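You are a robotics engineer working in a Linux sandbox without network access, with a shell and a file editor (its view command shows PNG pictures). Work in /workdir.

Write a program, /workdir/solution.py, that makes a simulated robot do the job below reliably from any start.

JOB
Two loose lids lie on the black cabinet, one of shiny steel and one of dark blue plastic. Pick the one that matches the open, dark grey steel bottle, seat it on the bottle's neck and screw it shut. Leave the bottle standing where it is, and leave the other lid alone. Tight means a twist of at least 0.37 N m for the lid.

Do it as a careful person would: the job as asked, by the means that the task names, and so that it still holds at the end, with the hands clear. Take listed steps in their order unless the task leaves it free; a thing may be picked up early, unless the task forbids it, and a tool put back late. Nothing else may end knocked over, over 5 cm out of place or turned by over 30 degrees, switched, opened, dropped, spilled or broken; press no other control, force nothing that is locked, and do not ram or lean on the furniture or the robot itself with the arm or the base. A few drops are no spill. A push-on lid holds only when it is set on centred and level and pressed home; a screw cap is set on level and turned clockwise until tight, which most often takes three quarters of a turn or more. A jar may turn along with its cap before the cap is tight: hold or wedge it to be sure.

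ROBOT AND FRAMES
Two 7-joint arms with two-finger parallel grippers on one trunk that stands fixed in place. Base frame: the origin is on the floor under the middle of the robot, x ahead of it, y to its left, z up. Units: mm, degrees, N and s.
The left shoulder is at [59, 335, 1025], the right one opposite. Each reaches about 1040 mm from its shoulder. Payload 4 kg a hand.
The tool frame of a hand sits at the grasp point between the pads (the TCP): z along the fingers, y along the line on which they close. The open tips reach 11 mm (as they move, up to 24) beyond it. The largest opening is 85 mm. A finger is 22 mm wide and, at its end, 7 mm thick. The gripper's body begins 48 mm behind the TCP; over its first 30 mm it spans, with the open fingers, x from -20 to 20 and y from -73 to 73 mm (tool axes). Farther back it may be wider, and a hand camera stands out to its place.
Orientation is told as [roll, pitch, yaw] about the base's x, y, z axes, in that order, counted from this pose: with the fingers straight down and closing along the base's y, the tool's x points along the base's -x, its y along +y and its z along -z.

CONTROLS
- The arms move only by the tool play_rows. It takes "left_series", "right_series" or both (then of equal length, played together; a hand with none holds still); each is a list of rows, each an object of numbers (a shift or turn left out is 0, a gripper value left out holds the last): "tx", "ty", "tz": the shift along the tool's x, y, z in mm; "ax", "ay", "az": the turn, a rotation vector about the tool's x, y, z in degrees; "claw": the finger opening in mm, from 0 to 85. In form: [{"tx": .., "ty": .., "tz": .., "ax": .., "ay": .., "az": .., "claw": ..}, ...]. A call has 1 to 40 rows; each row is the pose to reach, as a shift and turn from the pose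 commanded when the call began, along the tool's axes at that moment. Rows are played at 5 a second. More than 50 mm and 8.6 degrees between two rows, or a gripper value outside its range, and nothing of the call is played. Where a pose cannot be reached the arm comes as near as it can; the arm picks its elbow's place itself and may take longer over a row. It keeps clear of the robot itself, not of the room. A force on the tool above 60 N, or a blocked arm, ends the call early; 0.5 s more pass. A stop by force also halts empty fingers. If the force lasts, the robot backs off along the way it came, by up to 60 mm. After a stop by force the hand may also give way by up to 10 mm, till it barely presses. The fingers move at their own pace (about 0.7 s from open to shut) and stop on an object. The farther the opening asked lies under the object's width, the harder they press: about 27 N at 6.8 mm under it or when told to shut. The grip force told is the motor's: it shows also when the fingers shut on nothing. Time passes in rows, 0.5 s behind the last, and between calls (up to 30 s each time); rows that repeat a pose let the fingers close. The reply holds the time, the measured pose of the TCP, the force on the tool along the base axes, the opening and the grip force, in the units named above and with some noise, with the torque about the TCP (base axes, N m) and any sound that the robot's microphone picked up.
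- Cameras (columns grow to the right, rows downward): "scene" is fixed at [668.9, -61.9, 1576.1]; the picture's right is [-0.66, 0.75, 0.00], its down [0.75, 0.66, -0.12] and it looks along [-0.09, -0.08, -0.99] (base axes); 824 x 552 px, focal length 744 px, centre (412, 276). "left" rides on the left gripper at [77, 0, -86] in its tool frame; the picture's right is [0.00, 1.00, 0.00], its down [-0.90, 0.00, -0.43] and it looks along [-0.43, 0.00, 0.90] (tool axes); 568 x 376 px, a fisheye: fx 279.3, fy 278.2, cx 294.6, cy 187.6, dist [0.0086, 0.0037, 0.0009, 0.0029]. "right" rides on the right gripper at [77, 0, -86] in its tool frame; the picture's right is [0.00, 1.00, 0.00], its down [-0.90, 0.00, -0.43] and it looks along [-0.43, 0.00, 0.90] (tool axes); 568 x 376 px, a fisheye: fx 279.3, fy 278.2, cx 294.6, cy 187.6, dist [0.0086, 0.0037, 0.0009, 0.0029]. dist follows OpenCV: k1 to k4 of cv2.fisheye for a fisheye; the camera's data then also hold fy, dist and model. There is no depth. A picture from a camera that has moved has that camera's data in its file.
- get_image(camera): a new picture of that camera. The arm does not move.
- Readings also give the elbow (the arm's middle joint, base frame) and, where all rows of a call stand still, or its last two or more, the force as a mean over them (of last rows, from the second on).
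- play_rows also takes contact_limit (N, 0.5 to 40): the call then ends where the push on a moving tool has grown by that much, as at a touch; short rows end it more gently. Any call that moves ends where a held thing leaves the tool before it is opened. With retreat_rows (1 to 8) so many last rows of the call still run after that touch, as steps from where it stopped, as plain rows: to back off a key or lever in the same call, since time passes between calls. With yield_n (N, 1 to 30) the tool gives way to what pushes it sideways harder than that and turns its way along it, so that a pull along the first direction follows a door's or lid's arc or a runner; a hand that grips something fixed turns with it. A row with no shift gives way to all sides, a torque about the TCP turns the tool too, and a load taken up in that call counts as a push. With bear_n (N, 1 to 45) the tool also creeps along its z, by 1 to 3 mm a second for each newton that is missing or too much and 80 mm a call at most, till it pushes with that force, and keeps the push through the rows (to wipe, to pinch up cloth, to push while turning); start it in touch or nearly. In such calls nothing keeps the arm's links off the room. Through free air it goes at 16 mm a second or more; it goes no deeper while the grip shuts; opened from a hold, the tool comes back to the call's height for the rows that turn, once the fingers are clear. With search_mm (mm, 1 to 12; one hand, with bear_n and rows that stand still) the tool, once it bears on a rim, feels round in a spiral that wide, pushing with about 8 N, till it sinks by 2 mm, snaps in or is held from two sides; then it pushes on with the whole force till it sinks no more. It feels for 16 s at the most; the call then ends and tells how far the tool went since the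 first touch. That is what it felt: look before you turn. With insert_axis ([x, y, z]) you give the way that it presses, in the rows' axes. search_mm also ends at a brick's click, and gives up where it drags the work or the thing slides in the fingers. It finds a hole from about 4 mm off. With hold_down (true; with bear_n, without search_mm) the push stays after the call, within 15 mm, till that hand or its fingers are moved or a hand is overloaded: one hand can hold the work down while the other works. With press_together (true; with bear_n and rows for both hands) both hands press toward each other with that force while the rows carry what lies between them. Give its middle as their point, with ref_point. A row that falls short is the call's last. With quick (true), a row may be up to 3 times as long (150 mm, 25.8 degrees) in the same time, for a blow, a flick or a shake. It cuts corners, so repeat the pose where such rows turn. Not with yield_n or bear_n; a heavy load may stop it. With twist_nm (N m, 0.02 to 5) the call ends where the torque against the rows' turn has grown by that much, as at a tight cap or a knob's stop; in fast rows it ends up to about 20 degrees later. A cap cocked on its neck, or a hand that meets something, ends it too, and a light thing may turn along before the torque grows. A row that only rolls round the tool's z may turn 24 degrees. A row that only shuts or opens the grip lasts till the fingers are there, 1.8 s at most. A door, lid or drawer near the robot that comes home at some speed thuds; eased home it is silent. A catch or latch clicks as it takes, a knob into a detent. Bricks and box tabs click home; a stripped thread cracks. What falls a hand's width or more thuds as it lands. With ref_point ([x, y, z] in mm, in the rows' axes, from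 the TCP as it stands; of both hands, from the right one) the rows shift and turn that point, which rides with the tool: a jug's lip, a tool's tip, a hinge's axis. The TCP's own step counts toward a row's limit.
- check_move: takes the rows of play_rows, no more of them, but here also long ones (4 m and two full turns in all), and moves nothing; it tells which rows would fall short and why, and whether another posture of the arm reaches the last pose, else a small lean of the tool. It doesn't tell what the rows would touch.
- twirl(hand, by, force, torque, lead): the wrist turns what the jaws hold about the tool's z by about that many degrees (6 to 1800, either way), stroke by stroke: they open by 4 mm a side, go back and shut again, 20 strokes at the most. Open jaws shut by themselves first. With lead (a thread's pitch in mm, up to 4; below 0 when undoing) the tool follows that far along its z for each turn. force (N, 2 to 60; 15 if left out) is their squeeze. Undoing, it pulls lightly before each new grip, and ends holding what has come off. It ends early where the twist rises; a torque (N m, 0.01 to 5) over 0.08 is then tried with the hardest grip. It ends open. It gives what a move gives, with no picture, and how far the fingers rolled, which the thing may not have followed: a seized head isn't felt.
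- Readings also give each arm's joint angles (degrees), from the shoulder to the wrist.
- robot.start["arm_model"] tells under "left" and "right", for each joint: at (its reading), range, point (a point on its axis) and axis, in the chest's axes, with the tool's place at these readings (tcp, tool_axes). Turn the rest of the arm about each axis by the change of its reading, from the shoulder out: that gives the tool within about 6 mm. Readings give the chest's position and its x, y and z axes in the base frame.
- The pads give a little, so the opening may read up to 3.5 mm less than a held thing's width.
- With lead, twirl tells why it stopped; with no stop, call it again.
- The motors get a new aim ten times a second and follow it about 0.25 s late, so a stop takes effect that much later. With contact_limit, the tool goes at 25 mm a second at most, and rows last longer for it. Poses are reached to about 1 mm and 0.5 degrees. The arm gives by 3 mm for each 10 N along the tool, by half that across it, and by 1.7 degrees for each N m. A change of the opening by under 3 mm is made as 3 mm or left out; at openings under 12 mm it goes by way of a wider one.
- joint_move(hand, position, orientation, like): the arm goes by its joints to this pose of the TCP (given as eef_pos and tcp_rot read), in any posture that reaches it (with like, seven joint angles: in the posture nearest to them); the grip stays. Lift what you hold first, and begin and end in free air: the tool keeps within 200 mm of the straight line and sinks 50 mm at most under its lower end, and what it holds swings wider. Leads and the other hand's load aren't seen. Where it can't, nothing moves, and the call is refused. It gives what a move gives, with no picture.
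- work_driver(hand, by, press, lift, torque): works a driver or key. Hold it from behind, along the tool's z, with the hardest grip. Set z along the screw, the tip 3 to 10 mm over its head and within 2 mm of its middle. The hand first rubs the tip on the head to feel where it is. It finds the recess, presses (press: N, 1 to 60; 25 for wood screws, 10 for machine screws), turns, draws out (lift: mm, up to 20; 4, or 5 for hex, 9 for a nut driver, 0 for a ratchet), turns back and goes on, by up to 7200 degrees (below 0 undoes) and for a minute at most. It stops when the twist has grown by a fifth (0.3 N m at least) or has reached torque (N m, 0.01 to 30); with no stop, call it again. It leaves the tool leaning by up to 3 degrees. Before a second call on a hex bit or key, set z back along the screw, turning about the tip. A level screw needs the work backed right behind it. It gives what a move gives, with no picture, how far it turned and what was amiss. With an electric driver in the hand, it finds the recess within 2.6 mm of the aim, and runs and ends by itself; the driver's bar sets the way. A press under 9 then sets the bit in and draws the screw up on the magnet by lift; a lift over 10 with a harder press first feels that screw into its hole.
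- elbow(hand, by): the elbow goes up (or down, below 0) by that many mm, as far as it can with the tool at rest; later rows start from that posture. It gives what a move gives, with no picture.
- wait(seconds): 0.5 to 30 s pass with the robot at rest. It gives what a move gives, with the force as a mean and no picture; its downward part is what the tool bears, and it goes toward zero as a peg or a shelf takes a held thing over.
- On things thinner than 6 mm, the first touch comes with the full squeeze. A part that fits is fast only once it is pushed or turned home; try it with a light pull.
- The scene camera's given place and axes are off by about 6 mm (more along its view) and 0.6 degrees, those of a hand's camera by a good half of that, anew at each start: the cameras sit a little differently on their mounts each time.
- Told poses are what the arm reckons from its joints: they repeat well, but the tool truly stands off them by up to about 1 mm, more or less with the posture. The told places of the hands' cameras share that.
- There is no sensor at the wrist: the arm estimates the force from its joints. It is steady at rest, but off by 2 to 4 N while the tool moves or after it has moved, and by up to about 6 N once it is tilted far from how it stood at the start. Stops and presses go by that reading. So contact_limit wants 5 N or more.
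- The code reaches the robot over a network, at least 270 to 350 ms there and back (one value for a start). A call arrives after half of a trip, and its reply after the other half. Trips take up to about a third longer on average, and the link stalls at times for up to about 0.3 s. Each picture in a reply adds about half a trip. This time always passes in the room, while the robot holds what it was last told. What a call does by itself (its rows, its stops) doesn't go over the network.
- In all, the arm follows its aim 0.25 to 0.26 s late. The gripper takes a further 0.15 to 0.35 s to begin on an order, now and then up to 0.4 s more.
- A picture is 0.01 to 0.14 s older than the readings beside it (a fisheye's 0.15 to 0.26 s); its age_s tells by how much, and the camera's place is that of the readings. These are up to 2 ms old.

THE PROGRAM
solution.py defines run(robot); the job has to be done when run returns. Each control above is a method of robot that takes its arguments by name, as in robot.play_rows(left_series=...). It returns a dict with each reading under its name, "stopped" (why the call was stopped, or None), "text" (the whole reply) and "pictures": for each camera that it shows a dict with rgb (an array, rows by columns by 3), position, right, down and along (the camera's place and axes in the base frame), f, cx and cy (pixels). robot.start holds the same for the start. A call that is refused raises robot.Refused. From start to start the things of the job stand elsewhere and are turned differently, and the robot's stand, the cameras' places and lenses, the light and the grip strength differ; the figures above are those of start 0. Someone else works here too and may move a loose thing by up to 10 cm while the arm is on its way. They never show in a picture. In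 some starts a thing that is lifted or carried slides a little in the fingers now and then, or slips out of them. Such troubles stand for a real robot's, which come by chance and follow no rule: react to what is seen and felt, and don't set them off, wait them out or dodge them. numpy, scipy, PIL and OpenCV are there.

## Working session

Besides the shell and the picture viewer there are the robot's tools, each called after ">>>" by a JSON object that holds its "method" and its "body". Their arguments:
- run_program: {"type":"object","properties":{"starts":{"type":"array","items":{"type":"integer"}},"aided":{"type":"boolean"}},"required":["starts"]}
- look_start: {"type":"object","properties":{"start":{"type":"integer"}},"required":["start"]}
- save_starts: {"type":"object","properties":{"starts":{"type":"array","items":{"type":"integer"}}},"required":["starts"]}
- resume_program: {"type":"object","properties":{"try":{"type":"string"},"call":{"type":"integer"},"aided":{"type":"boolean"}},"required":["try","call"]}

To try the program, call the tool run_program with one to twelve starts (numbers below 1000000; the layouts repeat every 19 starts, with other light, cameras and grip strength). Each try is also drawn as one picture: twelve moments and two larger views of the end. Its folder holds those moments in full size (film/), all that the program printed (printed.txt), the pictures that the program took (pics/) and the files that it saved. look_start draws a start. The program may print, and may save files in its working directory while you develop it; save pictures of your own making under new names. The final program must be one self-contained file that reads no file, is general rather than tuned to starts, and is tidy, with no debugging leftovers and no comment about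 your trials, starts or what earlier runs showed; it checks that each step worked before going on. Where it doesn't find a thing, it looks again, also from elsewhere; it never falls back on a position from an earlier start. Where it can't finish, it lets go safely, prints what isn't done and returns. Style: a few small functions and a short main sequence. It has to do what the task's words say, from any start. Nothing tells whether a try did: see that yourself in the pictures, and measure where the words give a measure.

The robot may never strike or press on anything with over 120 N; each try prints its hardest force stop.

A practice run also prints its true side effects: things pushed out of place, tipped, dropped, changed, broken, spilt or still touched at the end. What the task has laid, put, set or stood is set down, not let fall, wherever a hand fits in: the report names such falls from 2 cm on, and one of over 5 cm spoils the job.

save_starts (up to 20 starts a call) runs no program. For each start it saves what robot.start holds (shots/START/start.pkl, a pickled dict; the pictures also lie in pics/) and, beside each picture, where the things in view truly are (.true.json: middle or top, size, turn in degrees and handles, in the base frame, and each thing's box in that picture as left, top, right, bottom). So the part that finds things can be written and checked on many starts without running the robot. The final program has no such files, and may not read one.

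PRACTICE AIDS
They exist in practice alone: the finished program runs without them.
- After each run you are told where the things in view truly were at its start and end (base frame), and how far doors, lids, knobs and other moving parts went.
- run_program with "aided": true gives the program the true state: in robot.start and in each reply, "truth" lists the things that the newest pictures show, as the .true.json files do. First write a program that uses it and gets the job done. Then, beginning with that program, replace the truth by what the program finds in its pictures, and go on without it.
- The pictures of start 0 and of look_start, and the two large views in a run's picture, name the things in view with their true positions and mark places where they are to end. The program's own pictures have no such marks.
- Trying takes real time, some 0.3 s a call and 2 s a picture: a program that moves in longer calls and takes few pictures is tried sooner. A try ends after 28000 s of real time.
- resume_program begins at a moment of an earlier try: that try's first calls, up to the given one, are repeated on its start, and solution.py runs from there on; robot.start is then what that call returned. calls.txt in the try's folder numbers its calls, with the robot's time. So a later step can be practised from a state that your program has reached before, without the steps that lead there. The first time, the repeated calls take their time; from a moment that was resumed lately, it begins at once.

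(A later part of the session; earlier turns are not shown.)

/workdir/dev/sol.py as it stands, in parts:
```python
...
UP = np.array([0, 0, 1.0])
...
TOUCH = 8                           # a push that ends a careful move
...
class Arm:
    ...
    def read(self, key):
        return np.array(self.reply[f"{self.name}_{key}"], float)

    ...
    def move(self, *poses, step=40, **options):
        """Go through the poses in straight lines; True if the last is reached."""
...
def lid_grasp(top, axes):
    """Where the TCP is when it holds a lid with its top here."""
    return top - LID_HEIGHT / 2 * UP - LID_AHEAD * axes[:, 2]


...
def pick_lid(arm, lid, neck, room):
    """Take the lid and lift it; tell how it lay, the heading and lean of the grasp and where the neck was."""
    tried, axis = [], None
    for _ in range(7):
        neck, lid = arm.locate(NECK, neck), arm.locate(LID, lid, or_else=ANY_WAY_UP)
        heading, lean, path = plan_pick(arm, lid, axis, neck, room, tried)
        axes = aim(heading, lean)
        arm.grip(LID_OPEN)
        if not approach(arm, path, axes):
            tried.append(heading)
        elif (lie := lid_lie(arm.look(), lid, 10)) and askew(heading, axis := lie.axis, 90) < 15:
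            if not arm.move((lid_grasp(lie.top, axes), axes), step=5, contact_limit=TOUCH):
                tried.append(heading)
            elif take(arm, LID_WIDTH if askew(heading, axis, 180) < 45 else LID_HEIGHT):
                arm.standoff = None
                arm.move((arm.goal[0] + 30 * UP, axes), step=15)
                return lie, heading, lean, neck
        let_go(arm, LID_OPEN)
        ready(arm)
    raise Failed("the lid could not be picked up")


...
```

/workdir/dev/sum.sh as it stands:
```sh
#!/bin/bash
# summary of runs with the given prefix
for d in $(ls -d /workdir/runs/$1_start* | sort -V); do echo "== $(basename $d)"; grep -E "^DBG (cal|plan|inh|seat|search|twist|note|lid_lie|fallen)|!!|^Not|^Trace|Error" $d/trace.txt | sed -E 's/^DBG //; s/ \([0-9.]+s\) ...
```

```bash
cd /workdir && sed -n 1,140p runs/029_start1/trace.txt | cut -c1-230
```

```text
    1 glance pic0 ste[760, -177, 701]y-141t0
    2 4s park/swing l p[399.9, 340.7, 1060.0] r[-0.1, -0.1, -0.1] F[1.8, -1.6, 0.4] g85.3/0.1 q[-52, 10, -58, 98, 9, 77, 172]
    3 6s survey/grip r p[518.7, -352.5, 999.9] r[0.0, -0.1, 0.1] F[0.0, -0.6, -0.3] g85.3/0.0 q[37, 33, 66, 88, -30, 78, -148]
    4 13s survey/ready/swing r p[479.6, -119.8, 1000.6] r[-0.2, 25.1, -165.2] F[0.6, -1.2, -0.9] g85.3/0.1 q[24, 10, -8, 110, 14, 36, -26]
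    5 14s survey/view/move r p[452.8, -205.7, 963.2] r[-0.2, 20.1, -162.0] F[0.2, 0.3, -1.1] g85.3/0.1 q[9, 8, -8, 119, 1, 33, 0]
    6 survey/view/look pic1 ste[760, -177, 701]y-141t0
    7 16s survey/view/move r p[456.2, -112.5, 962.5] r[0.0, 19.7, -151.0] F[-0.5, -1.2, -1.3] g85.3/0.1 q[18, 13, -12, 112, 5, 35, -5]
    8 survey/view/look pic2 ste[760, -177, 701]y-141t0 lid[650, 14, 594]y-45t0
    9 18s survey/view/move r p[460.1, -18.3, 962.4] r[0.0, 19.6, -142.0] F[0.6, -0.8, -1.0] g85.3/0.0 q[27, 20, -15, 103, 9, 38, -8]
   10 survey/view/look pic3 ste[760, -177, 701]y-141t0 lid[650, 14, 594]y-45t0
   11 20s survey/view/move r p[558.6, 4.2, 962.7] r[0.1, 19.6, -145.7] F[-1.4, 0.8, -0.6] g85.3/0.0 q[26, 31, -12, 85, 9, 46, -7]
   12 survey/view/look pic4 ste[760, -177, 701]y-141t0 lid[650, 14, 594]y-45t0
   13 22s survey/view/move r p[554.9, -91.5, 963.1] r[-0.4, 20.1, -154.0] F[0.3, 0.5, 0.9] g85.3/0.0 q[18, 24, -11, 96, 7, 40, -5]
   14 survey/view/look pic5 ste[760, -177, 701]y-141t0 lid[650, 14, 594]y-45t0
   15 24s survey/view/move r p[552.0, -184.9, 962.3] r[-0.4, 20.0, -163.0] F[-1.8, 0.3, 0.7] g85.3/0.0 q[10, 20, -8, 102, 4, 38, -3]
   16 survey/view/look pic6 ste[760, -177, 701]y-141t0 lid[650, 14, 594]y-45t0
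   17 26s survey/view/move r p[652.5, -202.3, 962.5] r[-0.1, 19.7, -167.5] F[0.4, -0.7, -1.7] g85.3/0.1 q[8, 31, -6, 84, 4, 46, -2]
   18 survey/view/look pic7 ste[760, -177, 701]y-141t0 lid[650, 14, 594]y-45t0
   19 28s survey/view/move r p[653.7, -107.8, 962.7] r[0.0, 20.0, -159.0] F[-0.1, -1.0, 0.3] g85.3/0.1 q[16, 35, -8, 78, 6, 48, -4]
   20 survey/view/look pic8 ste[760, -177, 701]y-141t0 lid[650, 14, 594]y-45t0
   21 30s survey/view/move r p[656.1, -12.4, 963.4] r[0.1, 19.7, -151.5] F[-0.5, 0.5, 0.0] g85.3/0.0 q[24, 40, -9, 67, 8, 54, -4]
   22 survey/view/look pic9 ste[760, -177, 701]y-141t0 lid[650, 14, 594]y-45t0
   23 32s survey/locate/view/move r p[561.6, -10.6, 953.9] r[0.0, 20.3, -147.2] F[-0.6, -1.3, -0.9] g85.3/0.1 q[26, 30, -10, 88, 8, 42, -6]
   24 survey/locate/view/look pic10 ste[760, -177, 701]y-141t0 lid[650, 14, 594]y-45t0
   25 34s survey/locate/view/move r p[667.3, -187.0, 952.9] r[-0.2, 20.1, -166.3] F[-1.3, 0.1, -1.6] g85.3/0.0 q[10, 34, -6, 81, 4, 45, -2]
   26 survey/locate/view/look pic11 ste[760, -177, 701]y-141t0 lid[650, 14, 594]y-45t0
   27 37s survey/view/move r p[691.4, -159.1, 906.6] r[0.0, 19.8, 153.0] F[-1.3, -0.4, 0.9] g85.3/0.1 q[30, 44, 15, 70, 5, 53, -50]
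   28 survey/view/look pic12 ste[760, -177, 701]y-141t0 lid[650, 14, 594]y-45t0
   29 41s survey/view/move r p[704.4, -213.9, 906.4] r[-0.2, 20.2, -126.7] F[-0.5, -0.4, 0.1] g85.3/0.2 q[-10, 48, -27, 69, 6, 53, 44]
   30 survey/view/look pic13 ste[760, -177, 701]y-141t0 lid[650, 14, 594]y-45t0
DBG calibrate [10, 8] [-0.23 -1.37 -2.41 -0.02 -0.48  0.02] (0.2s)
DBG relief 1415 (5.4s)
   31 50s bring_lid/pick_lid/locate/rise/move r p[703.3, -213.7, 930.2] r[-0.1, 20.2, -126.7] F[0.1, -1.3, -0.3] g85.3/0.1 q[-10, 46, -27, 67, 5, 56, 44]
   32 52s bring_lid/pick_lid/locate/view/move r p[667.5, -189.3, 953.4] r[-0.2, 19.9, -166.5] F[-0.3, -0.4, -0.8] g85.3/0.1 q[8, 34, -8, 81, 6, 46, -4]
   33 bring_lid/pick_lid/locate/view/look pic14 ste[760, -177, 701]y-141t0 lid[650, 14, 594]y-45t0
   34 55s bring_lid/pick_lid/locate/view/move r p[565.1, -13.5, 953.1] r[0.3, 20.0, -147.5] F[0.7, -1.0, -2.9] g85.3/0.0 q[24, 31, -12, 87, 10, 43, -7]
   35 bring_lid/pick_lid/locate/view/look pic15 ste[760, -177, 701]y-141t0 lid[650, 14, 594]y-45t0
DBG plan_pick lid[649.8  14.4 608. ] axis None neck[ 761.  -177.3  823. ] heading 31 lean 30 (0.4s)
   36 57s bring_lid/pick_lid/grip r p[564.8, -13.2, 953.0] r[0.1, 20.0, -147.5] F[0.0, 0.7, -1.6] g54.3/0.0 q[24, 31, -12, 87, 10, 43, -7]
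   37 59s bring_lid/pick_lid/approach/move r p[616.0, -6.3, 929.5] r[-0.1, 29.7, -149.4] F[0.5, -0.1, -0.6] g54.3/0.0 q[24, 34, -10, 91, 12, 26, -9]
   38 70s bring_lid/pick_lid/approach/move r p[616.0, -5.7, 661.2] r[0.0, 29.9, -149.4] F[-0.8, -0.4, 0.2] g54.0/0.0 q[31, 62, 2, 96, 12, -8, -13]
   39 bring_lid/pick_lid/look pic16 ste[760, -177, 701]y-141t0 lid[650, 14, 594]y-45t0
DBG lid_lie [649.9  13.7 608. ] up True axis None (0.1s)
   40 74s bring_lid/pick_lid/move r p[642.1, 8.4, 609.1] r[0.0, 29.9, -149.4] F[0.0, 0.2, -0.7] g54.0/0.0 q[31, 70, 2, 87, 12, -7, -12]
   41 76s bring_lid/pick_lid/take/grip r p[642.3, 8.5, 609.6] r[0.0, 29.9, -149.4] F[0.0, 0.1, -0.6] g37.3/17.2 q[31, 70, 2, 87, 12, -7, -12]
   42 77s bring_lid/pick_lid/move r p[642.0, 9.0, 639.3] r[0.0, 29.9, -149.4] F[-0.3, -1.8, -0.8] g37.3/17.1 q[30, 66, 1, 88, 12, -5, -12]
   43 80s bring_lid/seat_lid/carry/move r p[663.4, -96.1, 769.5] r[-0.3, 30.0, -158.6] F[-1.5, -0.5, 0.6] g35.6/0.1 q[20, 49, -2, 97, 12, 4, -11] !! ['heard: thud', 'stopped in row 8 (right hand): the held thing left the tool; the
   44 81s bring_lid/let_go/grip r p[663.7, -96.0, 769.8] r[-0.2, 30.1, -158.5] F[-1.2, -0.6, 0.2] g54.3/0.0 q[20, 49, -2, 97, 12, 4, -11]
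   45 83s bring_lid/let_go/rise/move r p[663.0, -97.0, 930.6] r[-0.2, 30.0, -158.5] F[-0.8, -0.3, -1.1] g54.3/0.1 q[15, 34, -9, 91, 10, 26, -8]
   46 85s bring_lid/ready/swing r p[479.9, -120.2, 1000.5] r[0.0, 25.2, -165.2] F[1.3, 0.5, 0.0] g54.3/0.1 q[24, 10, -7, 111, 14, 36, -26]
   47 87s bring_lid/view/move r p[679.1, -187.0, 945.1] r[-0.1, 19.8, -166.6] F[0.5, 0.7, -0.9] g54.3/0.1 q[8, 36, -8, 79, 6, 46, -4]
   48 bring_lid/view/look pic17 ste[760, -177, 701]y-141t0 lid[792, -78, 594]y-20t180
   49 89s bring_lid/pick_lid/locate/view/move r p[669.3, -186.9, 952.0] r[0.0, 20.1, -166.6] F[-0.4, -0.4, -0.6] g54.3/0.0 q[8, 34, -8, 81, 6, 45, -4]
   50 bring_lid/pick_lid/locate/view/look pic18 ste[760, -177, 701]y-141t0 lid[792, -78, 594]y-20t180
   51 91s bring_lid/pick_lid/locate/view/move r p[564.3, -9.6, 953.1] r[0.2, 20.2, -147.3] F[0.4, -0.3, -0.8] g54.3/0.0 q[24, 31, -12, 87, 10, 43, -8]
   52 bring_lid/pick_lid/locate/view/look pic19 ste[760, -177, 701]y-141t0 lid[792, -78, 594]y-20t180
   53 94s bring_lid/pick_lid/locate/view/move r p[527.7, 75.3, 953.0] r[-0.1, 19.9, -139.0] F[0.5, -0.1, 1.0] g54.3/0.1 q[32, 34, -14, 82, 12, 46, -8]
   54 bring_lid/pick_lid/locate/view/look pic20 ste[760, -177, 701]y-141t0
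   55 97s bring_lid/pick_lid/locate/view/move r p[521.4, -94.8, 952.7] r[0.0, 20.2, -152.8] F[0.1, -1.4, -0.8] g54.3/0.1 q[18, 22, -12, 103, 8, 36, -6]
   56 bring_lid/pick_lid/locate/view/look pic21 ste[760, -177, 701]y-141t0
   57 100s bring_lid/pick_lid/locate/view/move r p[642.4, -7.5, 953.7] r[0.0, 19.8, -150.6] F[-0.7, -1.6, -0.6] g54.3/0.0 q[23, 40, -11, 70, 9, 51, -5]
   58 bring_lid/pick_lid/locate/view/look pic22 ste[760, -177, 701]y-141t0 lid[792, -78, 594]y-20t180
DBG plan_pick lid[792.5 -76.7 608. ] axis None neck[ 760.5 -177.2  823. ] heading -31 lean 40 (0.3s)
   59 102s bring_lid/pick_lid/grip r p[642.3, -7.4, 953.5] r[0.0, 19.8, -150.6] F[-0.7, -1.5, -0.5] g54.3/0.0 q[23, 40, -11, 70, 9, 51, -5]
   60 105s bring_lid/pick_lid/approach/move r p[749.1, -50.6, 931.0] r[-0.1, 40.0, 149.1] F[-0.1, 0.6, -1.0] g54.3/0.1 q[47, 56, 27, 54, 16, 56, -73]
   61 117s bring_lid/pick_lid/approach/move r p[749.1, -51.7, 653.8] r[0.1, 40.1, 149.4] F[-0.9, 0.9, -0.7] g54.3/0.0 q[48, 81, 29, 55, 17, 36, -89]
   62 bring_lid/pick_lid/look pic23 ste[760, -177, 701]y-141t0 lid[792, -78, 594]y-20t180
DBG lid_lie [792.2 -78.  608. ] up False axis None (0.1s)
   63 122s bring_lid/pick_lid/move r p[781.9, -71.5, 608.2] r[0.1, 40.1, 149.3] F[-1.6, 0.6, -1.1] g54.3/0.1 q[43, 88, 29, 45, 16, 37, -88]
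   64 123s bring_lid/pick_lid/take/grip r p[781.9, -71.5, 608.2] r[0.1, 40.1, 149.3] F[-1.7, 0.6, -0.9] g37.5/16.4 q[43, 88, 29, 45, 16, 37, -88]
   65 125s bring_lid/pick_lid/move r p[781.8, -72.3, 637.9] r[0.1, 40.1, 149.4] F[-1.2, 0.0, -1.0] g37.5/17.1 q[43, 84, 29, 48, 16, 37, -86]
DBG plan_tip 36 spots, [701. -40. 608.] heading 25 first 0 (3.1s)
   66 130s bring_lid/set_upright/set_down/carry/rise/move r p[781.7, -71.9, 895.6] r[0.1, 40.0, 149.3] F[-0.4, 0.0, -0.6] g37.5/16.8 q[42, 61, 26, 51, 16, 53, -71] !! ['heard: thud']
   67 133s bring_lid/set_upright/set_down/carry/move r p[690.6, -44.5, 895.5] r[-0.1, 39.9, -155.3] F[0.2, 0.1, 0.2] g37.3/21.3 q[19, 40, -8, 94, 32, 7, -28]
   68 135s bring_lid/set_upright/set_down/carry/move r p[690.8, -43.9, 791.0] r[-0.2, 39.9, -155.3] F[0.3, -1.0, -0.8] g34.3/0.0 q[27, 50, 5, 97, 28, -8, -30] !! ['heard: thud', 'stopped in row 5 (right hand): the held thing left 
   69 136s bring_lid/let_go/grip r p[690.7, -44.0, 790.8] r[-0.2, 39.9, -155.3] F[0.1, -0.9, -0.5] g54.3/0.1 q[27, 50, 5, 97, 28, -8, -30]
   70 139s bring_lid/let_go/rise/move r p[691.1, -43.9, 928.2] r[-0.2, 39.8, -155.3] F[-0.2, 0.5, -0.7] g54.3/0.0 q[16, 37, -12, 92, 30, 13, -25]
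   71 141s bring_lid/ready/swing r p[480.0, -120.2, 999.1] r[0.1, 25.0, -165.2] F[0.6, 0.0, -0.2] g54.3/0.0 q[24, 10, -9, 110, 15, 36, -27]
   72 143s bring_lid/view/move r p[678.7, -186.9, 945.1] r[-0.3, 19.7, -166.5] F[1.0, -0.9, -0.1] g54.3/0.1 q[7, 36, -9, 79, 7, 46, -4]
   73 bring_lid/view/look pic24 ste[760, -177, 701]y-141t0 lid[716, -13, 599]y-31t90
   74 145s bring_lid/pick_lid/locate/view/move r p[668.5, -187.2, 953.3] r[-0.2, 19.9, -166.5] F[0.3, -0.3, 0.2] g54.3/0.0 q[8, 34, -9, 80, 7, 46, -5]
   75 bring_lid/pick_lid/locate/view/look pic25 ste[760, -177, 701]y-141t0 lid[716, -13, 599]y-31t90
   76 149s bring_lid/pick_lid/locate/view/move r p[613.0, -58.7, 952.7] r[-0.1, 20.0, -153.6] F[0.1, -1.0, -0.4] g54.3/0.1 q[19, 33, -12, 83, 10, 45, -7]
   77 bring_lid/pick_lid/locate/view/look pic26 ste[760, -177, 701]y-141t0 lid[716, -13, 599]y-31t90
   78 151s bring_lid/pick_lid/locate/view/move r p[576.9, 25.4, 953.0] r[-0.1, 19.9, -145.3] F[-0.2, -1.2, -0.9] g54.3/0.0 q[26, 35, -14, 80, 11, 46, -8]
   79 bring_lid/pick_lid/locate/view/look pic27 ste[760, -177, 701]y-141t0 lid[716, -13, 599]y-31t90
DBG plan_pick lid[715.6  -9.8 608. ] axis None neck[ 760.6 -177.1  823. ] heading 26 lean 30 (0.4s)
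   80 153s bring_lid/pick_lid/grip r p[576.1, 25.1, 952.9] r[-0.2, 19.9, -145.3] F[-0.5, 1.0, -1.1] g54.3/0.0 q[26, 35, -14, 80, 11, 46, -8]
   81 155s bring_lid/pick_lid/approach/move r p[680.3, -26.7, 930.2] r[0.1, 30.0, -153.6] F[-0.1, -0.4, -1.1] g54.3/0.3 q[20, 39, -10, 81, 12, 31, -8]
   82 167s bring_lid/pick_lid/approach/move r p[680.2, -27.1, 661.3] r[0.0, 30.0, -153.6] F[0.5, 0.3, -0.2] g54.3/0.0 q[26, 65, 0, 86, 13, 0, -12]
   83 bring_lid/pick_lid/look pic28 ste[760, -177, 701]y-141t0 lid[716, -13, 599]y-31t90
DBG lid_lie [716.6 -14.8 608. ] up False axis 56 (0.1s)
   84 168s bring_lid/pick_lid/let_go/grip r p[680.3, -27.0, 661.7] r[0.0, 30.0, -153.6] F[0.4, 0.0, -0.3] g54.3/0.0 q[26, 65, 0, 86, 13, 0, -12]
   85 171s bring_lid/pick_lid/let_go/rise/move r p[680.4, -27.0, 930.0] r[0.0, 30.0, -153.6] F[-0.2, -0.5, -1.2] g54.3/0.0 q[21, 39, -9, 81, 11, 31, -7]
   86 173s bring_lid/pick_lid/ready/swing r p[479.6, -119.7, 999.9] r[-0.1, 25.0, -164.9] F[0.0, -0.4, -1.0] g54.3/0.0 q[26, 10, -6, 110, 13, 36, -25]
   87 175s bring_lid/pick_lid/locate/view/move r p[669.0, -186.8, 952.2] r[-0.3, 20.0, -166.3] F[-0.8, 0.3, -0.6] g54.3/0.0 q[8, 34, -8, 81, 6, 46, -4]
   88 bring_lid/pick_lid/locate/view/look pic29 ste[760, -177, 701]y-141t0 lid[716, -13, 599]y-31t90
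   89 178s bring_lid/pick_lid/locate/view/move r p[627.9, -29.6, 952.5] r[0.4, 19.9, -151.8] F[0.5, -0.6, -1.3] g54.3/0.0 q[22, 37, -11, 76, 10, 48, -6]
   90 bring_lid/pick_lid/locate/view/look pic30 ste[760, -177, 701]y-141t0 lid[716, -13, 599]y-31t90
DBG plan_pick lid[715.8 -14.9 608. ] axis 56 neck[ 760.8 -176.7  823. ] heading 56 lean 30 (0.0s)
   91 179s bring_lid/pick_lid/grip r p[627.7, -29.8, 952.6] r[0.1, 20.0, -151.8] F[0.3, -0.5, -1.1] g54.3/0.2 q[22, 37, -11, 77, 10, 48, -6]
   92 181s bring_lid/pick_lid/approach/move r p[694.1, -47.4, 930.3] r[0.2, 30.0, -123.8] F[0.3, -0.5, -0.2] g54.3/0.0 q[0, 47, -31, 72, 6, 41, 35]
   93 193s bring_lid/pick_lid/approach/move r p[693.5, -47.0, 661.8] r[0.2, 30.0, -123.9] F[0.9, -0.1, 0.0] g54.3/0.0 q[2, 71, -26, 77, 11, 13, 39]
   94 bring_lid/pick_lid/look pic31 ste[760, -177, 701]y-141t0 lid[716, -13, 599]y-31t90
DBG lid_lie [715.8 -14.9 608. ] up False axis 56 (0.1s)
   95 196s bring_lid/pick_lid/move r p[710.5, -22.0, 609.7] r[0.2, 30.0, -123.9] F[-0.5, -0.3, 0.2] g54.3/0.0 q[5, 79, -26, 68, 11, 14, 39]
   96 198s bring_lid/pick_lid/take/grip r p[710.5, -22.0, 609.8] r[0.2, 30.0, -123.9] F[-0.5, -0.2, 0.1] g37.5/17.1 q[5, 79, -26, 68, 11, 14, 39]
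   97 200s bring_lid/pick_lid/move r p[710.7, -22.3, 639.5] r[-0.3, 30.0, -124.2] F[-0.9, -0.2, -0.4] g37.5/19.4 q[5, 75, -26, 70, 11, 16, 39]
DBG plan_tip 36 spots, [701. -40. 608.] heading 25 first 0 (3.8s)
   98 206s bring_lid/set_upright/set_down/carry/move r p[693.4, -44.0, 635.0] r[0.0, 30.1, -155.4] F[-1.0, 0.0, 0.8] g37.5/19.8 q[24, 68, -1, 83, -9, -2, 10]
   99 208s bring_lid/set_upright/set_down/move r p[692.7, -43.3, 610.5] r[0.0, 30.0, -155.2] F[-3.1, -1.3, 3.5] g37.5/19.7 q[23, 71, -1, 82, -9, -3, 10]
  100 210s bring_lid/set_upright/grip r p[692.6, -43.4, 610.4] r[0.0, 30.0, -155.2] F[-1.1, -0.4, -1.0] g54.3/0.1 q[23, 71, -1, 82, -9, -3, 10]
  101 212s bring_lid/set_upright/move r p[664.4, -55.9, 661.2] r[0.0, 30.1, -155.2] F[0.2, -1.0, -0.7] g54.8/0.0 q[23, 63, -2, 92, -9, -5, 10]
  102 bring_lid/set_upright/look pic32 ste[760, -177, 701]y-141t0 lid[703, -39, 599]y-65t90
DBG lid_lie [701.1 -38.9 608. ] up False axis 26 (0.1s)
  103 215s bring_lid/set_upright/move r p[700.6, -39.4, 652.2] r[0.2, -0.1, -155.2] F[0.1, -0.2, 0.1] g54.3/0.0 q[26, 81, 8, 32, -8, 67, 3]
  104 217s bring_lid/set_upright/move r p[700.8, -39.1, 611.7] r[0.1, 0.0, -155.2] F[0.5, -0.1, -0.8] g54.3/0.1 q[26, 86, 8, 30, -8, 65, 3]
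  105 219s bring_lid/set_upright/take/grip r p[700.6, -39.1, 611.8] r[0.1, 0.0, -155.2] F[0.9, 0.3, -0.5] g37.3/17.5 q[26, 86, 8, 30, -8, 65, 3]
  106 223s bring_lid/set_upright/move r p[694.6, -42.6, 619.0] r[0.2, 73.0, -154.9] F[0.3, -0.1, -0.4] g37.3/17.1 q[17, 91, -9, 93, 5, -76, 9]
  107 225s bring_lid/set_upright/move r p[694.6, -42.4, 605.7] r[-0.1, 72.5, -155.2] F[-0.6, -0.4, 1.1] g37.3/17.2 q[17, 92, -8, 92, 5, -75, 9] !! ["stopped in row 7 (right hand): the force on the tool changed by as much as was as
  108 226s bring_lid/set_upright/grip r p[694.7, -42.4, 606.4] r[-0.1, 72.9, -155.2] F[-0.8, 0.5, 1.1] g54.3/0.1 q[17, 93, -8, 92, 5, -76, 9]
  109 229s bring_lid/set_upright/move r p[665.5, -56.8, 661.2] r[-0.1, 30.3, -155.5] F[0.0, -0.8, -1.2] g54.3/0.1 q[23, 63, -2, 92, -14, -6, 16]
  110 bring_lid/set_upright/look pic33 
DBG lid_lie [699.9 -43.  608. ] up False axis None (0.1s)
  111 232s bring_lid/set_upright/move r p[699.3, -43.3, 650.9] r[0.1, -0.3, -155.5] F[-0.2, -0.1, -0.4] g54.3/0.2 q[26, 81, 8, 33, -8, 66, 3]
  112 234s bring_lid/set_upright/move r p[699.7, -43.2, 611.8] r[0.1, -0.2, -155.4] F[0.7, -0.3, 0.1] g54.3/0.0 q[26, 85, 8, 31, -8, 64, 3]
  113 236s bring_lid/set_upright/take/grip r p[699.5, -43.2, 611.6] r[0.1, -0.2, -155.4] F[0.5, -0.3, 0.2] g37.3/16.7 q[26, 85, 8, 31, -8, 64, 3]
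  114 239s bring_lid/set_upright/move r p[693.5, -43.6, 617.5] r[-0.4, 72.9, -155.8] F[-1.3, 0.7, -2.4] g36.7/19.3 q[19, 91, -7, 93, 4, -77, 7]
  115 242s bring_lid/set_upright/move r p[694.2, -42.9, 607.0] r[-0.2, 73.2, -155.6] F[-1.6, -0.2, -1.1] g36.7/18.8 q[19, 92, -6, 92, 4, -77, 7] !! ["stopped in row 7 (right hand): the force on the tool changed by as much as was a
  116 243s bring_lid/set_upright/grip r p[694.3, -42.9, 606.9] r[-0.2, 73.1, -155.6] F[-1.1, -0.1, -1.9] g54.0/0.1 q[19, 92, -6, 92, 4, -77, 7]
  117 245s bring_lid/set_upright/move r p[664.9, -56.8, 660.8] r[-0.2, 30.0, -155.5] F[-0.3, -1.9, -1.9] g54.0/0.1 q[23, 63, -2, 92, -9, -5, 10]
  118 bring_lid/set_upright/look pic34 ste[760, -177, 701]y-141t0 lid[701, -40, 599]y-65t90
DBG lid_lie [699.1 -40.9 608. ] up False axis 26 (0.1s)
  119 248s bring_lid/set_upright/move r p[698.8, -42.0, 651.5] r[0.0, -0.2, -155.3] F[-0.4, -1.5, -0.9] g54.0/0.0 q[26, 81, 8, 34, -8, 66, 3]
  120 251s bring_lid/set_upright/move r p[699.1, -41.1, 611.6] r[0.0, 0.0, -155.3] F[0.2, -1.1, -0.6] g54.0/0.1 q[26, 85, 8, 31, -9, 64, 3]
  121 252s bring_lid/set_upright/take/grip r p[698.9, -41.2, 611.7] r[0.0, 0.0, -155.3] F[0.1, -1.1, -0.8] g36.5/17.1 q[26, 85, 8, 31, -9, 64, 3]
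  122 256s bring_lid/set_upright/move r p[693.8, -43.2, 617.6] r[0.6, 73.1, -154.8] F[-1.1, 0.1, -1.4] g36.7/19.8 q[17, 91, -9, 93, 5, -76, 10]
  123 258s bring_lid/set_upright/move r p[695.0, -43.1, 606.5] r[0.6, 72.9, -154.7] F[0.4, 1.1, -0.9] g36.7/20.3 q[17, 93, -9, 91, 5, -76, 10] !! ["stopped in row 7 (right hand): the force on the tool changed by as much as was ask
  124 260s bring_lid/set_upright/grip r p[694.3, -42.8, 606.3] r[0.6, 72.9, -154.8] F[-1.1, 0.0, -0.6] g54.0/0.1 q[17, 93, -9, 92, 5, -76, 10]
  125 262s bring_lid/set_upright/move r p[665.1, -57.0, 661.1] r[0.0, 30.0, -155.2] F[-0.4, -0.6, -1.0] g54.0/0.1 q[22, 63, -2, 92, -14, -5, 16]
```

```bash
cd /workdir && cp dev/sol.py dev/sol_v3.py && python - <<'E'
s=open('dev/sol.py').read()
old="""            if not arm.move((lid_grasp(lie.top, axes), axes), step=5, contact_limit=TOUCH):
                tried.append(heading)
"""
new="""            higher = 0 if lie.upright else 8  # a fallen lid may lie against something flat
            if not arm.move((lid_grasp(lie.top, axes) + higher * UP, axes), step=5, contact_limit=TOUCH):
                tried.append(heading)
"""
assert old in s
s=s.replace(old,new)
open('dev/sol.py','w').write(s)
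E
cat dev/sol.py dev/wrap.py > solution.py; python -c "import solution"; sed -n 140,260p runs/029_start1/trace.txt | grep -E "DBG|!!" | cut -c1-200
```

```text
DBG lid_lie [698.1 -48.  608. ] up True axis None (0.1s)
DBG plan_pick lid[698.2 -46.6 608. ] axis None neck[ 760.6 -177.2  823. ] heading 24 lean 30 (0.4s)
DBG lid_lie [697.6 -48.  608. ] up True axis None (0.0s)
DBG inhand [0.8 0.1 0.8] 18.72 0.69
  147 314s bring_lid/seat_lid/lower_lid/move r p[751.8, -178.6, 831.6] r[-0.1, 30.2, -167.5] F[0.2, 0.7, 0.2] g37.3/18.3 q[8, 49, -7, 82, 13, 20, -10] !! ["stopped in row 8 (right hand): the force on 
DBG seat 20.6
DBG plan_hold top[ 757.4 -177.4  830. ] heading -41 (0.1s)
DBG twists [ 0.01  0.02  0.06 -0.01  0.23  0.54  0.45] lean 20
```

>>> {"method": "run_program", "body": {"starts": [1,10], "aided": true}}

```text
start 1: the program ran to its end; ended at 199 s after 100 calls; force stops 0; side effects: none; picture: runs/030_start1/film.png
truly, at the start (base frame, mm): steel bottle middle [760.0, -177.0, 701.0], turned -141.0 degrees; filament printer power switch middle [520.0, -449.0, 741.0], turned to -0.0 degrees (shut 0.0, open 36.0); filament printer home button middle [498.0, -483.0, 737.0], slid to -0.0 (shut 0.0, open 2.0); print head middle [716.0, -573.0, 990.0], slid to 0.0 (shut 0.0, open 240.0); printer second feed tube middle [636.0, -615.0, 1096.0]; filament printer load button middle [476.0, -505.0, 737.0], slid to -0.0 (shut 0.0, open 2.0); filament printer unload button middle [454.0, -527.0, 737.0], slid to -0.0 (shut 0.0, open 2.0); leather camera bag flap middle [598.0, 223.0, 784.0], turned to 41.8 degrees (shut 0.0, open 120.0); filament printer file button middle [432.0, -549.0, 737.0], slid to -0.0 (shut 0.0, open 2.0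); build plate middle [548.0, -618.0, 784.0], turned -135.0 degrees; heated bed middle [555.0, -625.0, 777.0], slid to 0.0 (shut 0.0, open 170.0); filament printer print button middle [410.0, -571.0, 737.0], slid to -0.0 (shut 0.0, open 2.0); filament printer stop button middle [388.0, -593.0, 737.0], slid to -0.0 (shut 0.0, open 2.0); printer gantry middle [627.0, -735.0, 993.0], slid to 0.1 (shut 0.0, open 139.0); spray bottle trigger middle [869.0, -296.0, 800.0], turned to -0.0 degrees (shut 0.0, open 20.0); filament printer middle [594.0, -685.0, 1007.0], turned -135.0 degrees
truly, at the end (base frame, mm): steel bottle middle [756.0, -177.0, 701.0], turned -147.0 degrees; lid middle [756.0, -177.0, 813.0], turned 27.0 degrees; spray bottle middle [842.0, -283.0, 712.0], turned 155.0 degrees; print head middle [716.0, -573.0, 990.0], slid to 0.0 (shut 0.0, open 240.0); lid middle [805.0, -114.0, 586.0], turned -45.0 degrees; filament printer power switch middle [520.0, -449.0, 741.0], turned to -0.0 degrees (shut 0.0, open 36.0); lid middle [792.0, 170.0, 741.0], turned -45.0 degrees; filament spool middle [989.0, -338.0, 790.0], turned -172.0 degrees; printer second feed tube middle [636.0, -615.0, 1096.0]; grease tub middle [898.0, -77.0, 605.0], turned -45.0 degrees; filament printer home button middle [498.0, -483.0, 737.0], slid to -0.0 (shut 0.0, open 2.0); leather camera bag flap middle [598.0, 223.0, 784.0], turned to 41.8 degrees (shut 0.0, open 120.0); filament printer load button middle [476.0, -505.0, 737.0], slid to -0.0 (shut 0.0, open 2.0); small glass jar middle [921.0, 56.0, 634.0], turned -45.0 degrees; rubbing alcohol bottle middle [792.0, 170.0, 663.0], turned -45.0 degrees; small glass jar middle [965.0, 11.0, 634.0], turned -45.0 degrees
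truly, parts that move: filament printer power switch turns from 0 (shut) to 36 (open) degrees: -0 at the start, -0 to -0 on the way, -0 at the end; filament printer home button slides from 0 (shut) to 2 (open) mm: -0 at the start, -0 to -0 on the way, -0 at the end; print head slides from 0 (shut) to 240 (open) mm: 0 at the start, 0 to 0 on the way, 0 at the end; filament printer load button slides from 0 (shut) to 2 (open) mm: -0 at the start, -0 to -0 on the way, -0 at the end; filament printer unload button slides from 0 (shut) to 2 (open) mm: -0 at the start, -0 to -0 on the way, -0 at the end; leather camera bag flap turns from 0 (shut) to 120 (open) degrees: 41.8 at the start, 41.8 to 41.8 on the way, 41.8 at the end; filament printer file button slides from 0 (shut) to 2 (open) mm: -0 at the start, -0 to -0 on the way, -0 at the end; heated bed slides from 0 (shut) to 170 (open) mm: 0 at the start, 0 to 0 on the way, 0 at the end
Done: the lid is screwed tight.

start 10: the program ran to its end; ended at 309 s after 142 calls; force stops 0; side effects: none; picture: runs/030_start10/film.png
truly, at the start (base frame, mm): steel bottle middle [796.0, -60.0, 701.0], turned 33.0 degrees; filament printer power switch middle [520.0, -449.0, 741.0], turned to -0.0 degrees (shut 0.0, open 36.0); filament printer home button middle [498.0, -483.0, 737.0], slid to -0.0 (shut 0.0, open 2.0); print head middle [716.0, -573.0, 990.0], slid to 0.0 (shut 0.0, open 240.0); filament printer load button middle [476.0, -505.0, 737.0], slid to -0.0 (shut 0.0, open 2.0); filament printer unload button middle [454.0, -527.0, 737.0], slid to -0.0 (shut 0.0, open 2.0); leather camera bag flap middle [598.0, 223.0, 784.0], turned to 41.8 degrees (shut 0.0, open 120.0); printer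 second feed tube middle [636.0, -615.0, 1096.0]; filament printer file button middle [432.0, -549.0, 737.0], slid to -0.0 (shut 0.0, open 2.0); build plate middle [548.0, -618.0, 784.0], turned -135.0 degrees; heated bed middle [555.0, -625.0, 777.0], slid to 0.0 (shut 0.0, open 170.0); filament printer print button middle [410.0, -571.0, 737.0], slid to -0.0 (shut 0.0, open 2.0); spray bottle trigger middle [869.0, -296.0, 800.0], turned to -0.0 degrees (shut 0.0, open 20.0); filament printer stop button middle [388.0, -593.0, 737.0], slid to -0.0 (shut 0.0, open 2.0); printer gantry middle [627.0, -735.0, 993.0], slid to 0.1 (shut 0.0, open 139.0); spray bottle middle [842.0, -283.0, 712.0], turned 155.0 degrees
truly, at the end (base frame, mm): steel bottle middle [795.0, -57.0, 701.0], turned 36.0 degrees; lid middle [795.0, -57.0, 813.0], turned 66.0 degrees; spray bottle trigger middle [869.0, -296.0, 800.0], turned to -0.0 degrees (shut 0.0, open 20.0); leather camera bag flap middle [598.0, 223.0, 784.0], turned to 41.8 degrees (shut 0.0, open 120.0); lid middle [792.0, 170.0, 741.0], turned -45.0 degrees; spray bottle middle [842.0, -283.0, 712.0], turned 155.0 degrees; lid middle [793.0, -184.0, 586.0], turned -45.0 degrees; grease tub middle [898.0, -77.0, 605.0], turned -45.0 degrees; air conditioner louver middle [945.0, 280.0, 1055.0], slid to 0.0 (shut 0.0, open 30.0); filament spool middle [989.0, -338.0, 790.0], turned -172.0 degrees; small glass jar middle [921.0, 56.0, 634.0], turned -45.0 degrees; rubbing alcohol bottle middle [792.0, 170.0, 663.0], turned -45.0 degrees; small glass jar middle [965.0, 11.0, 634.0], turned -45.0 degrees; glass of soil middle [1090.0, 70.0, 818.0], turned -45.0 degrees; wall hook middle [966.0, -148.0, 587.0], turned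 -45.0 degrees; small glass jar middle [1008.0, -31.0, 634.0], turned -45.0 degrees
truly, parts that move: filament printer power switch turns from 0 (shut) to 36 (open) degrees: -0 at the start, -0 to -0 on the way, -0 at the end; filament printer home button slides from 0 (shut) to 2 (open) mm: -0 at the start, -0 to -0 on the way, -0 at the end; print head slides from 0 (shut) to 240 (open) mm: 0 at the start, 0 to 0 on the way, 0 at the end; filament printer load button slides from 0 (shut) to 2 (open) mm: -0 at the start, -0 to -0 on the way, -0 at the end; filament printer unload button slides from 0 (shut) to 2 (open) mm: -0 at the start, -0 to -0 on the way, -0 at the end; leather camera bag flap turns from 0 (shut) to 120 (open) degrees: 41.8 at the start, 41.8 to 41.8 on the way, 41.8 at the end; filament printer file button slides from 0 (shut) to 2 (open) mm: -0 at the start, -0 to -0 on the way, -0 at the end; heated bed slides from 0 (shut) to 170 (open) mm: 0 at the start, 0 to 0 on the way, 0 at the end
Done: the lid is screwed tight.
```

```bash
cd /workdir && bash dev/sum.sh 030 170; ls runs | tail -4
```

```text
== 030_start1
calibrate [10, 8] [-0.72 -1.79 -2.72 -0.07 -0.49 0.01]
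plan_pick lid[650. 14.9 608. ] axis None neck[ 761.6 -176.5 823. ] heading 31 lean 30
lid_lie [650.1 14.3 608. ] up True axis None
inhand [0.6 0.1 0.8] 18.72 0.72
 47 91s bring_lid/seat_lid/lower_lid/move r p[752.0, -178.5, 831.0] !! ["stopped in row 10 (right hand): the force on the tool changed by as much as was asked; the comman
seat 20.9
plan_hold top[ 757. -177.7 830. ] heading -41
twists [-0.02 -0.01 -0.01 0.02 0.29 0.6 0.48] lean 20
== 030_start10
calibrate [11, 8] [-0.03 3.11 -0.63 0.07 -0.28 0.27]
plan_pick lid[636.5 -55.5 608. ] axis None neck[795.4 -58.4 823. ] heading -34 lean 38
lid_lie [636.7 -56.2 608. ] up True axis None
 43 97s bring_lid/seat_lid/carry/move l p[711.9, -24.3, 861.8] !! ['heard: thud', 'stopped in row 11 (left hand): the held thing left the tool; the commanded pose is now 
plan_pick lid[677.5 -56.4 608. ] axis None neck[795.7 -58.9 823. ] heading -32 lean 38
lid_lie [681.5 -57.4 608. ] up False axis -24
plan_tip 25 spots, [638. -59. 608.] heading -34 first 0
 61 140s bring_lid/set_upright/set_down/move l p[629.1, -53.0, 618.4] !! ["stopped in row 9 (left hand): the force on the tool changed by as much as was asked; the comman
lid_lie [639.9 -54.6 608. ] up False axis -35
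 69 157s bring_lid/set_upright/move l p[631.8, -54.1, 605.1] !! ["stopped in row 7 (left hand): the force on the tool changed by as much as was asked; the commanded pose 
lid_lie [635.5 -56.6 608. ] up True axis None
plan_pick lid[635.7 -55.7 608. ] axis None neck[795.3 -58.8 823. ] heading -34 lean 38
lid_lie [635.1 -56.6 608. ] up True axis None
inhand [-0. -0.3 0.1] 18.61 0.9
 93 212s bring_lid/seat_lid/lower_lid/move l p[786.2, -53.1, 829.5] !! ["stopped in row 10 (left hand): the force on the tool changed by as much as was asked; the command
seat 21.3
plan_hold top[794.8 -57.8 830. ] heading 26
twists [0.15 0.06 0.23 0.05 0.43 0.68] lean 33
029_start17
029_start6
030_start1
030_start10
```

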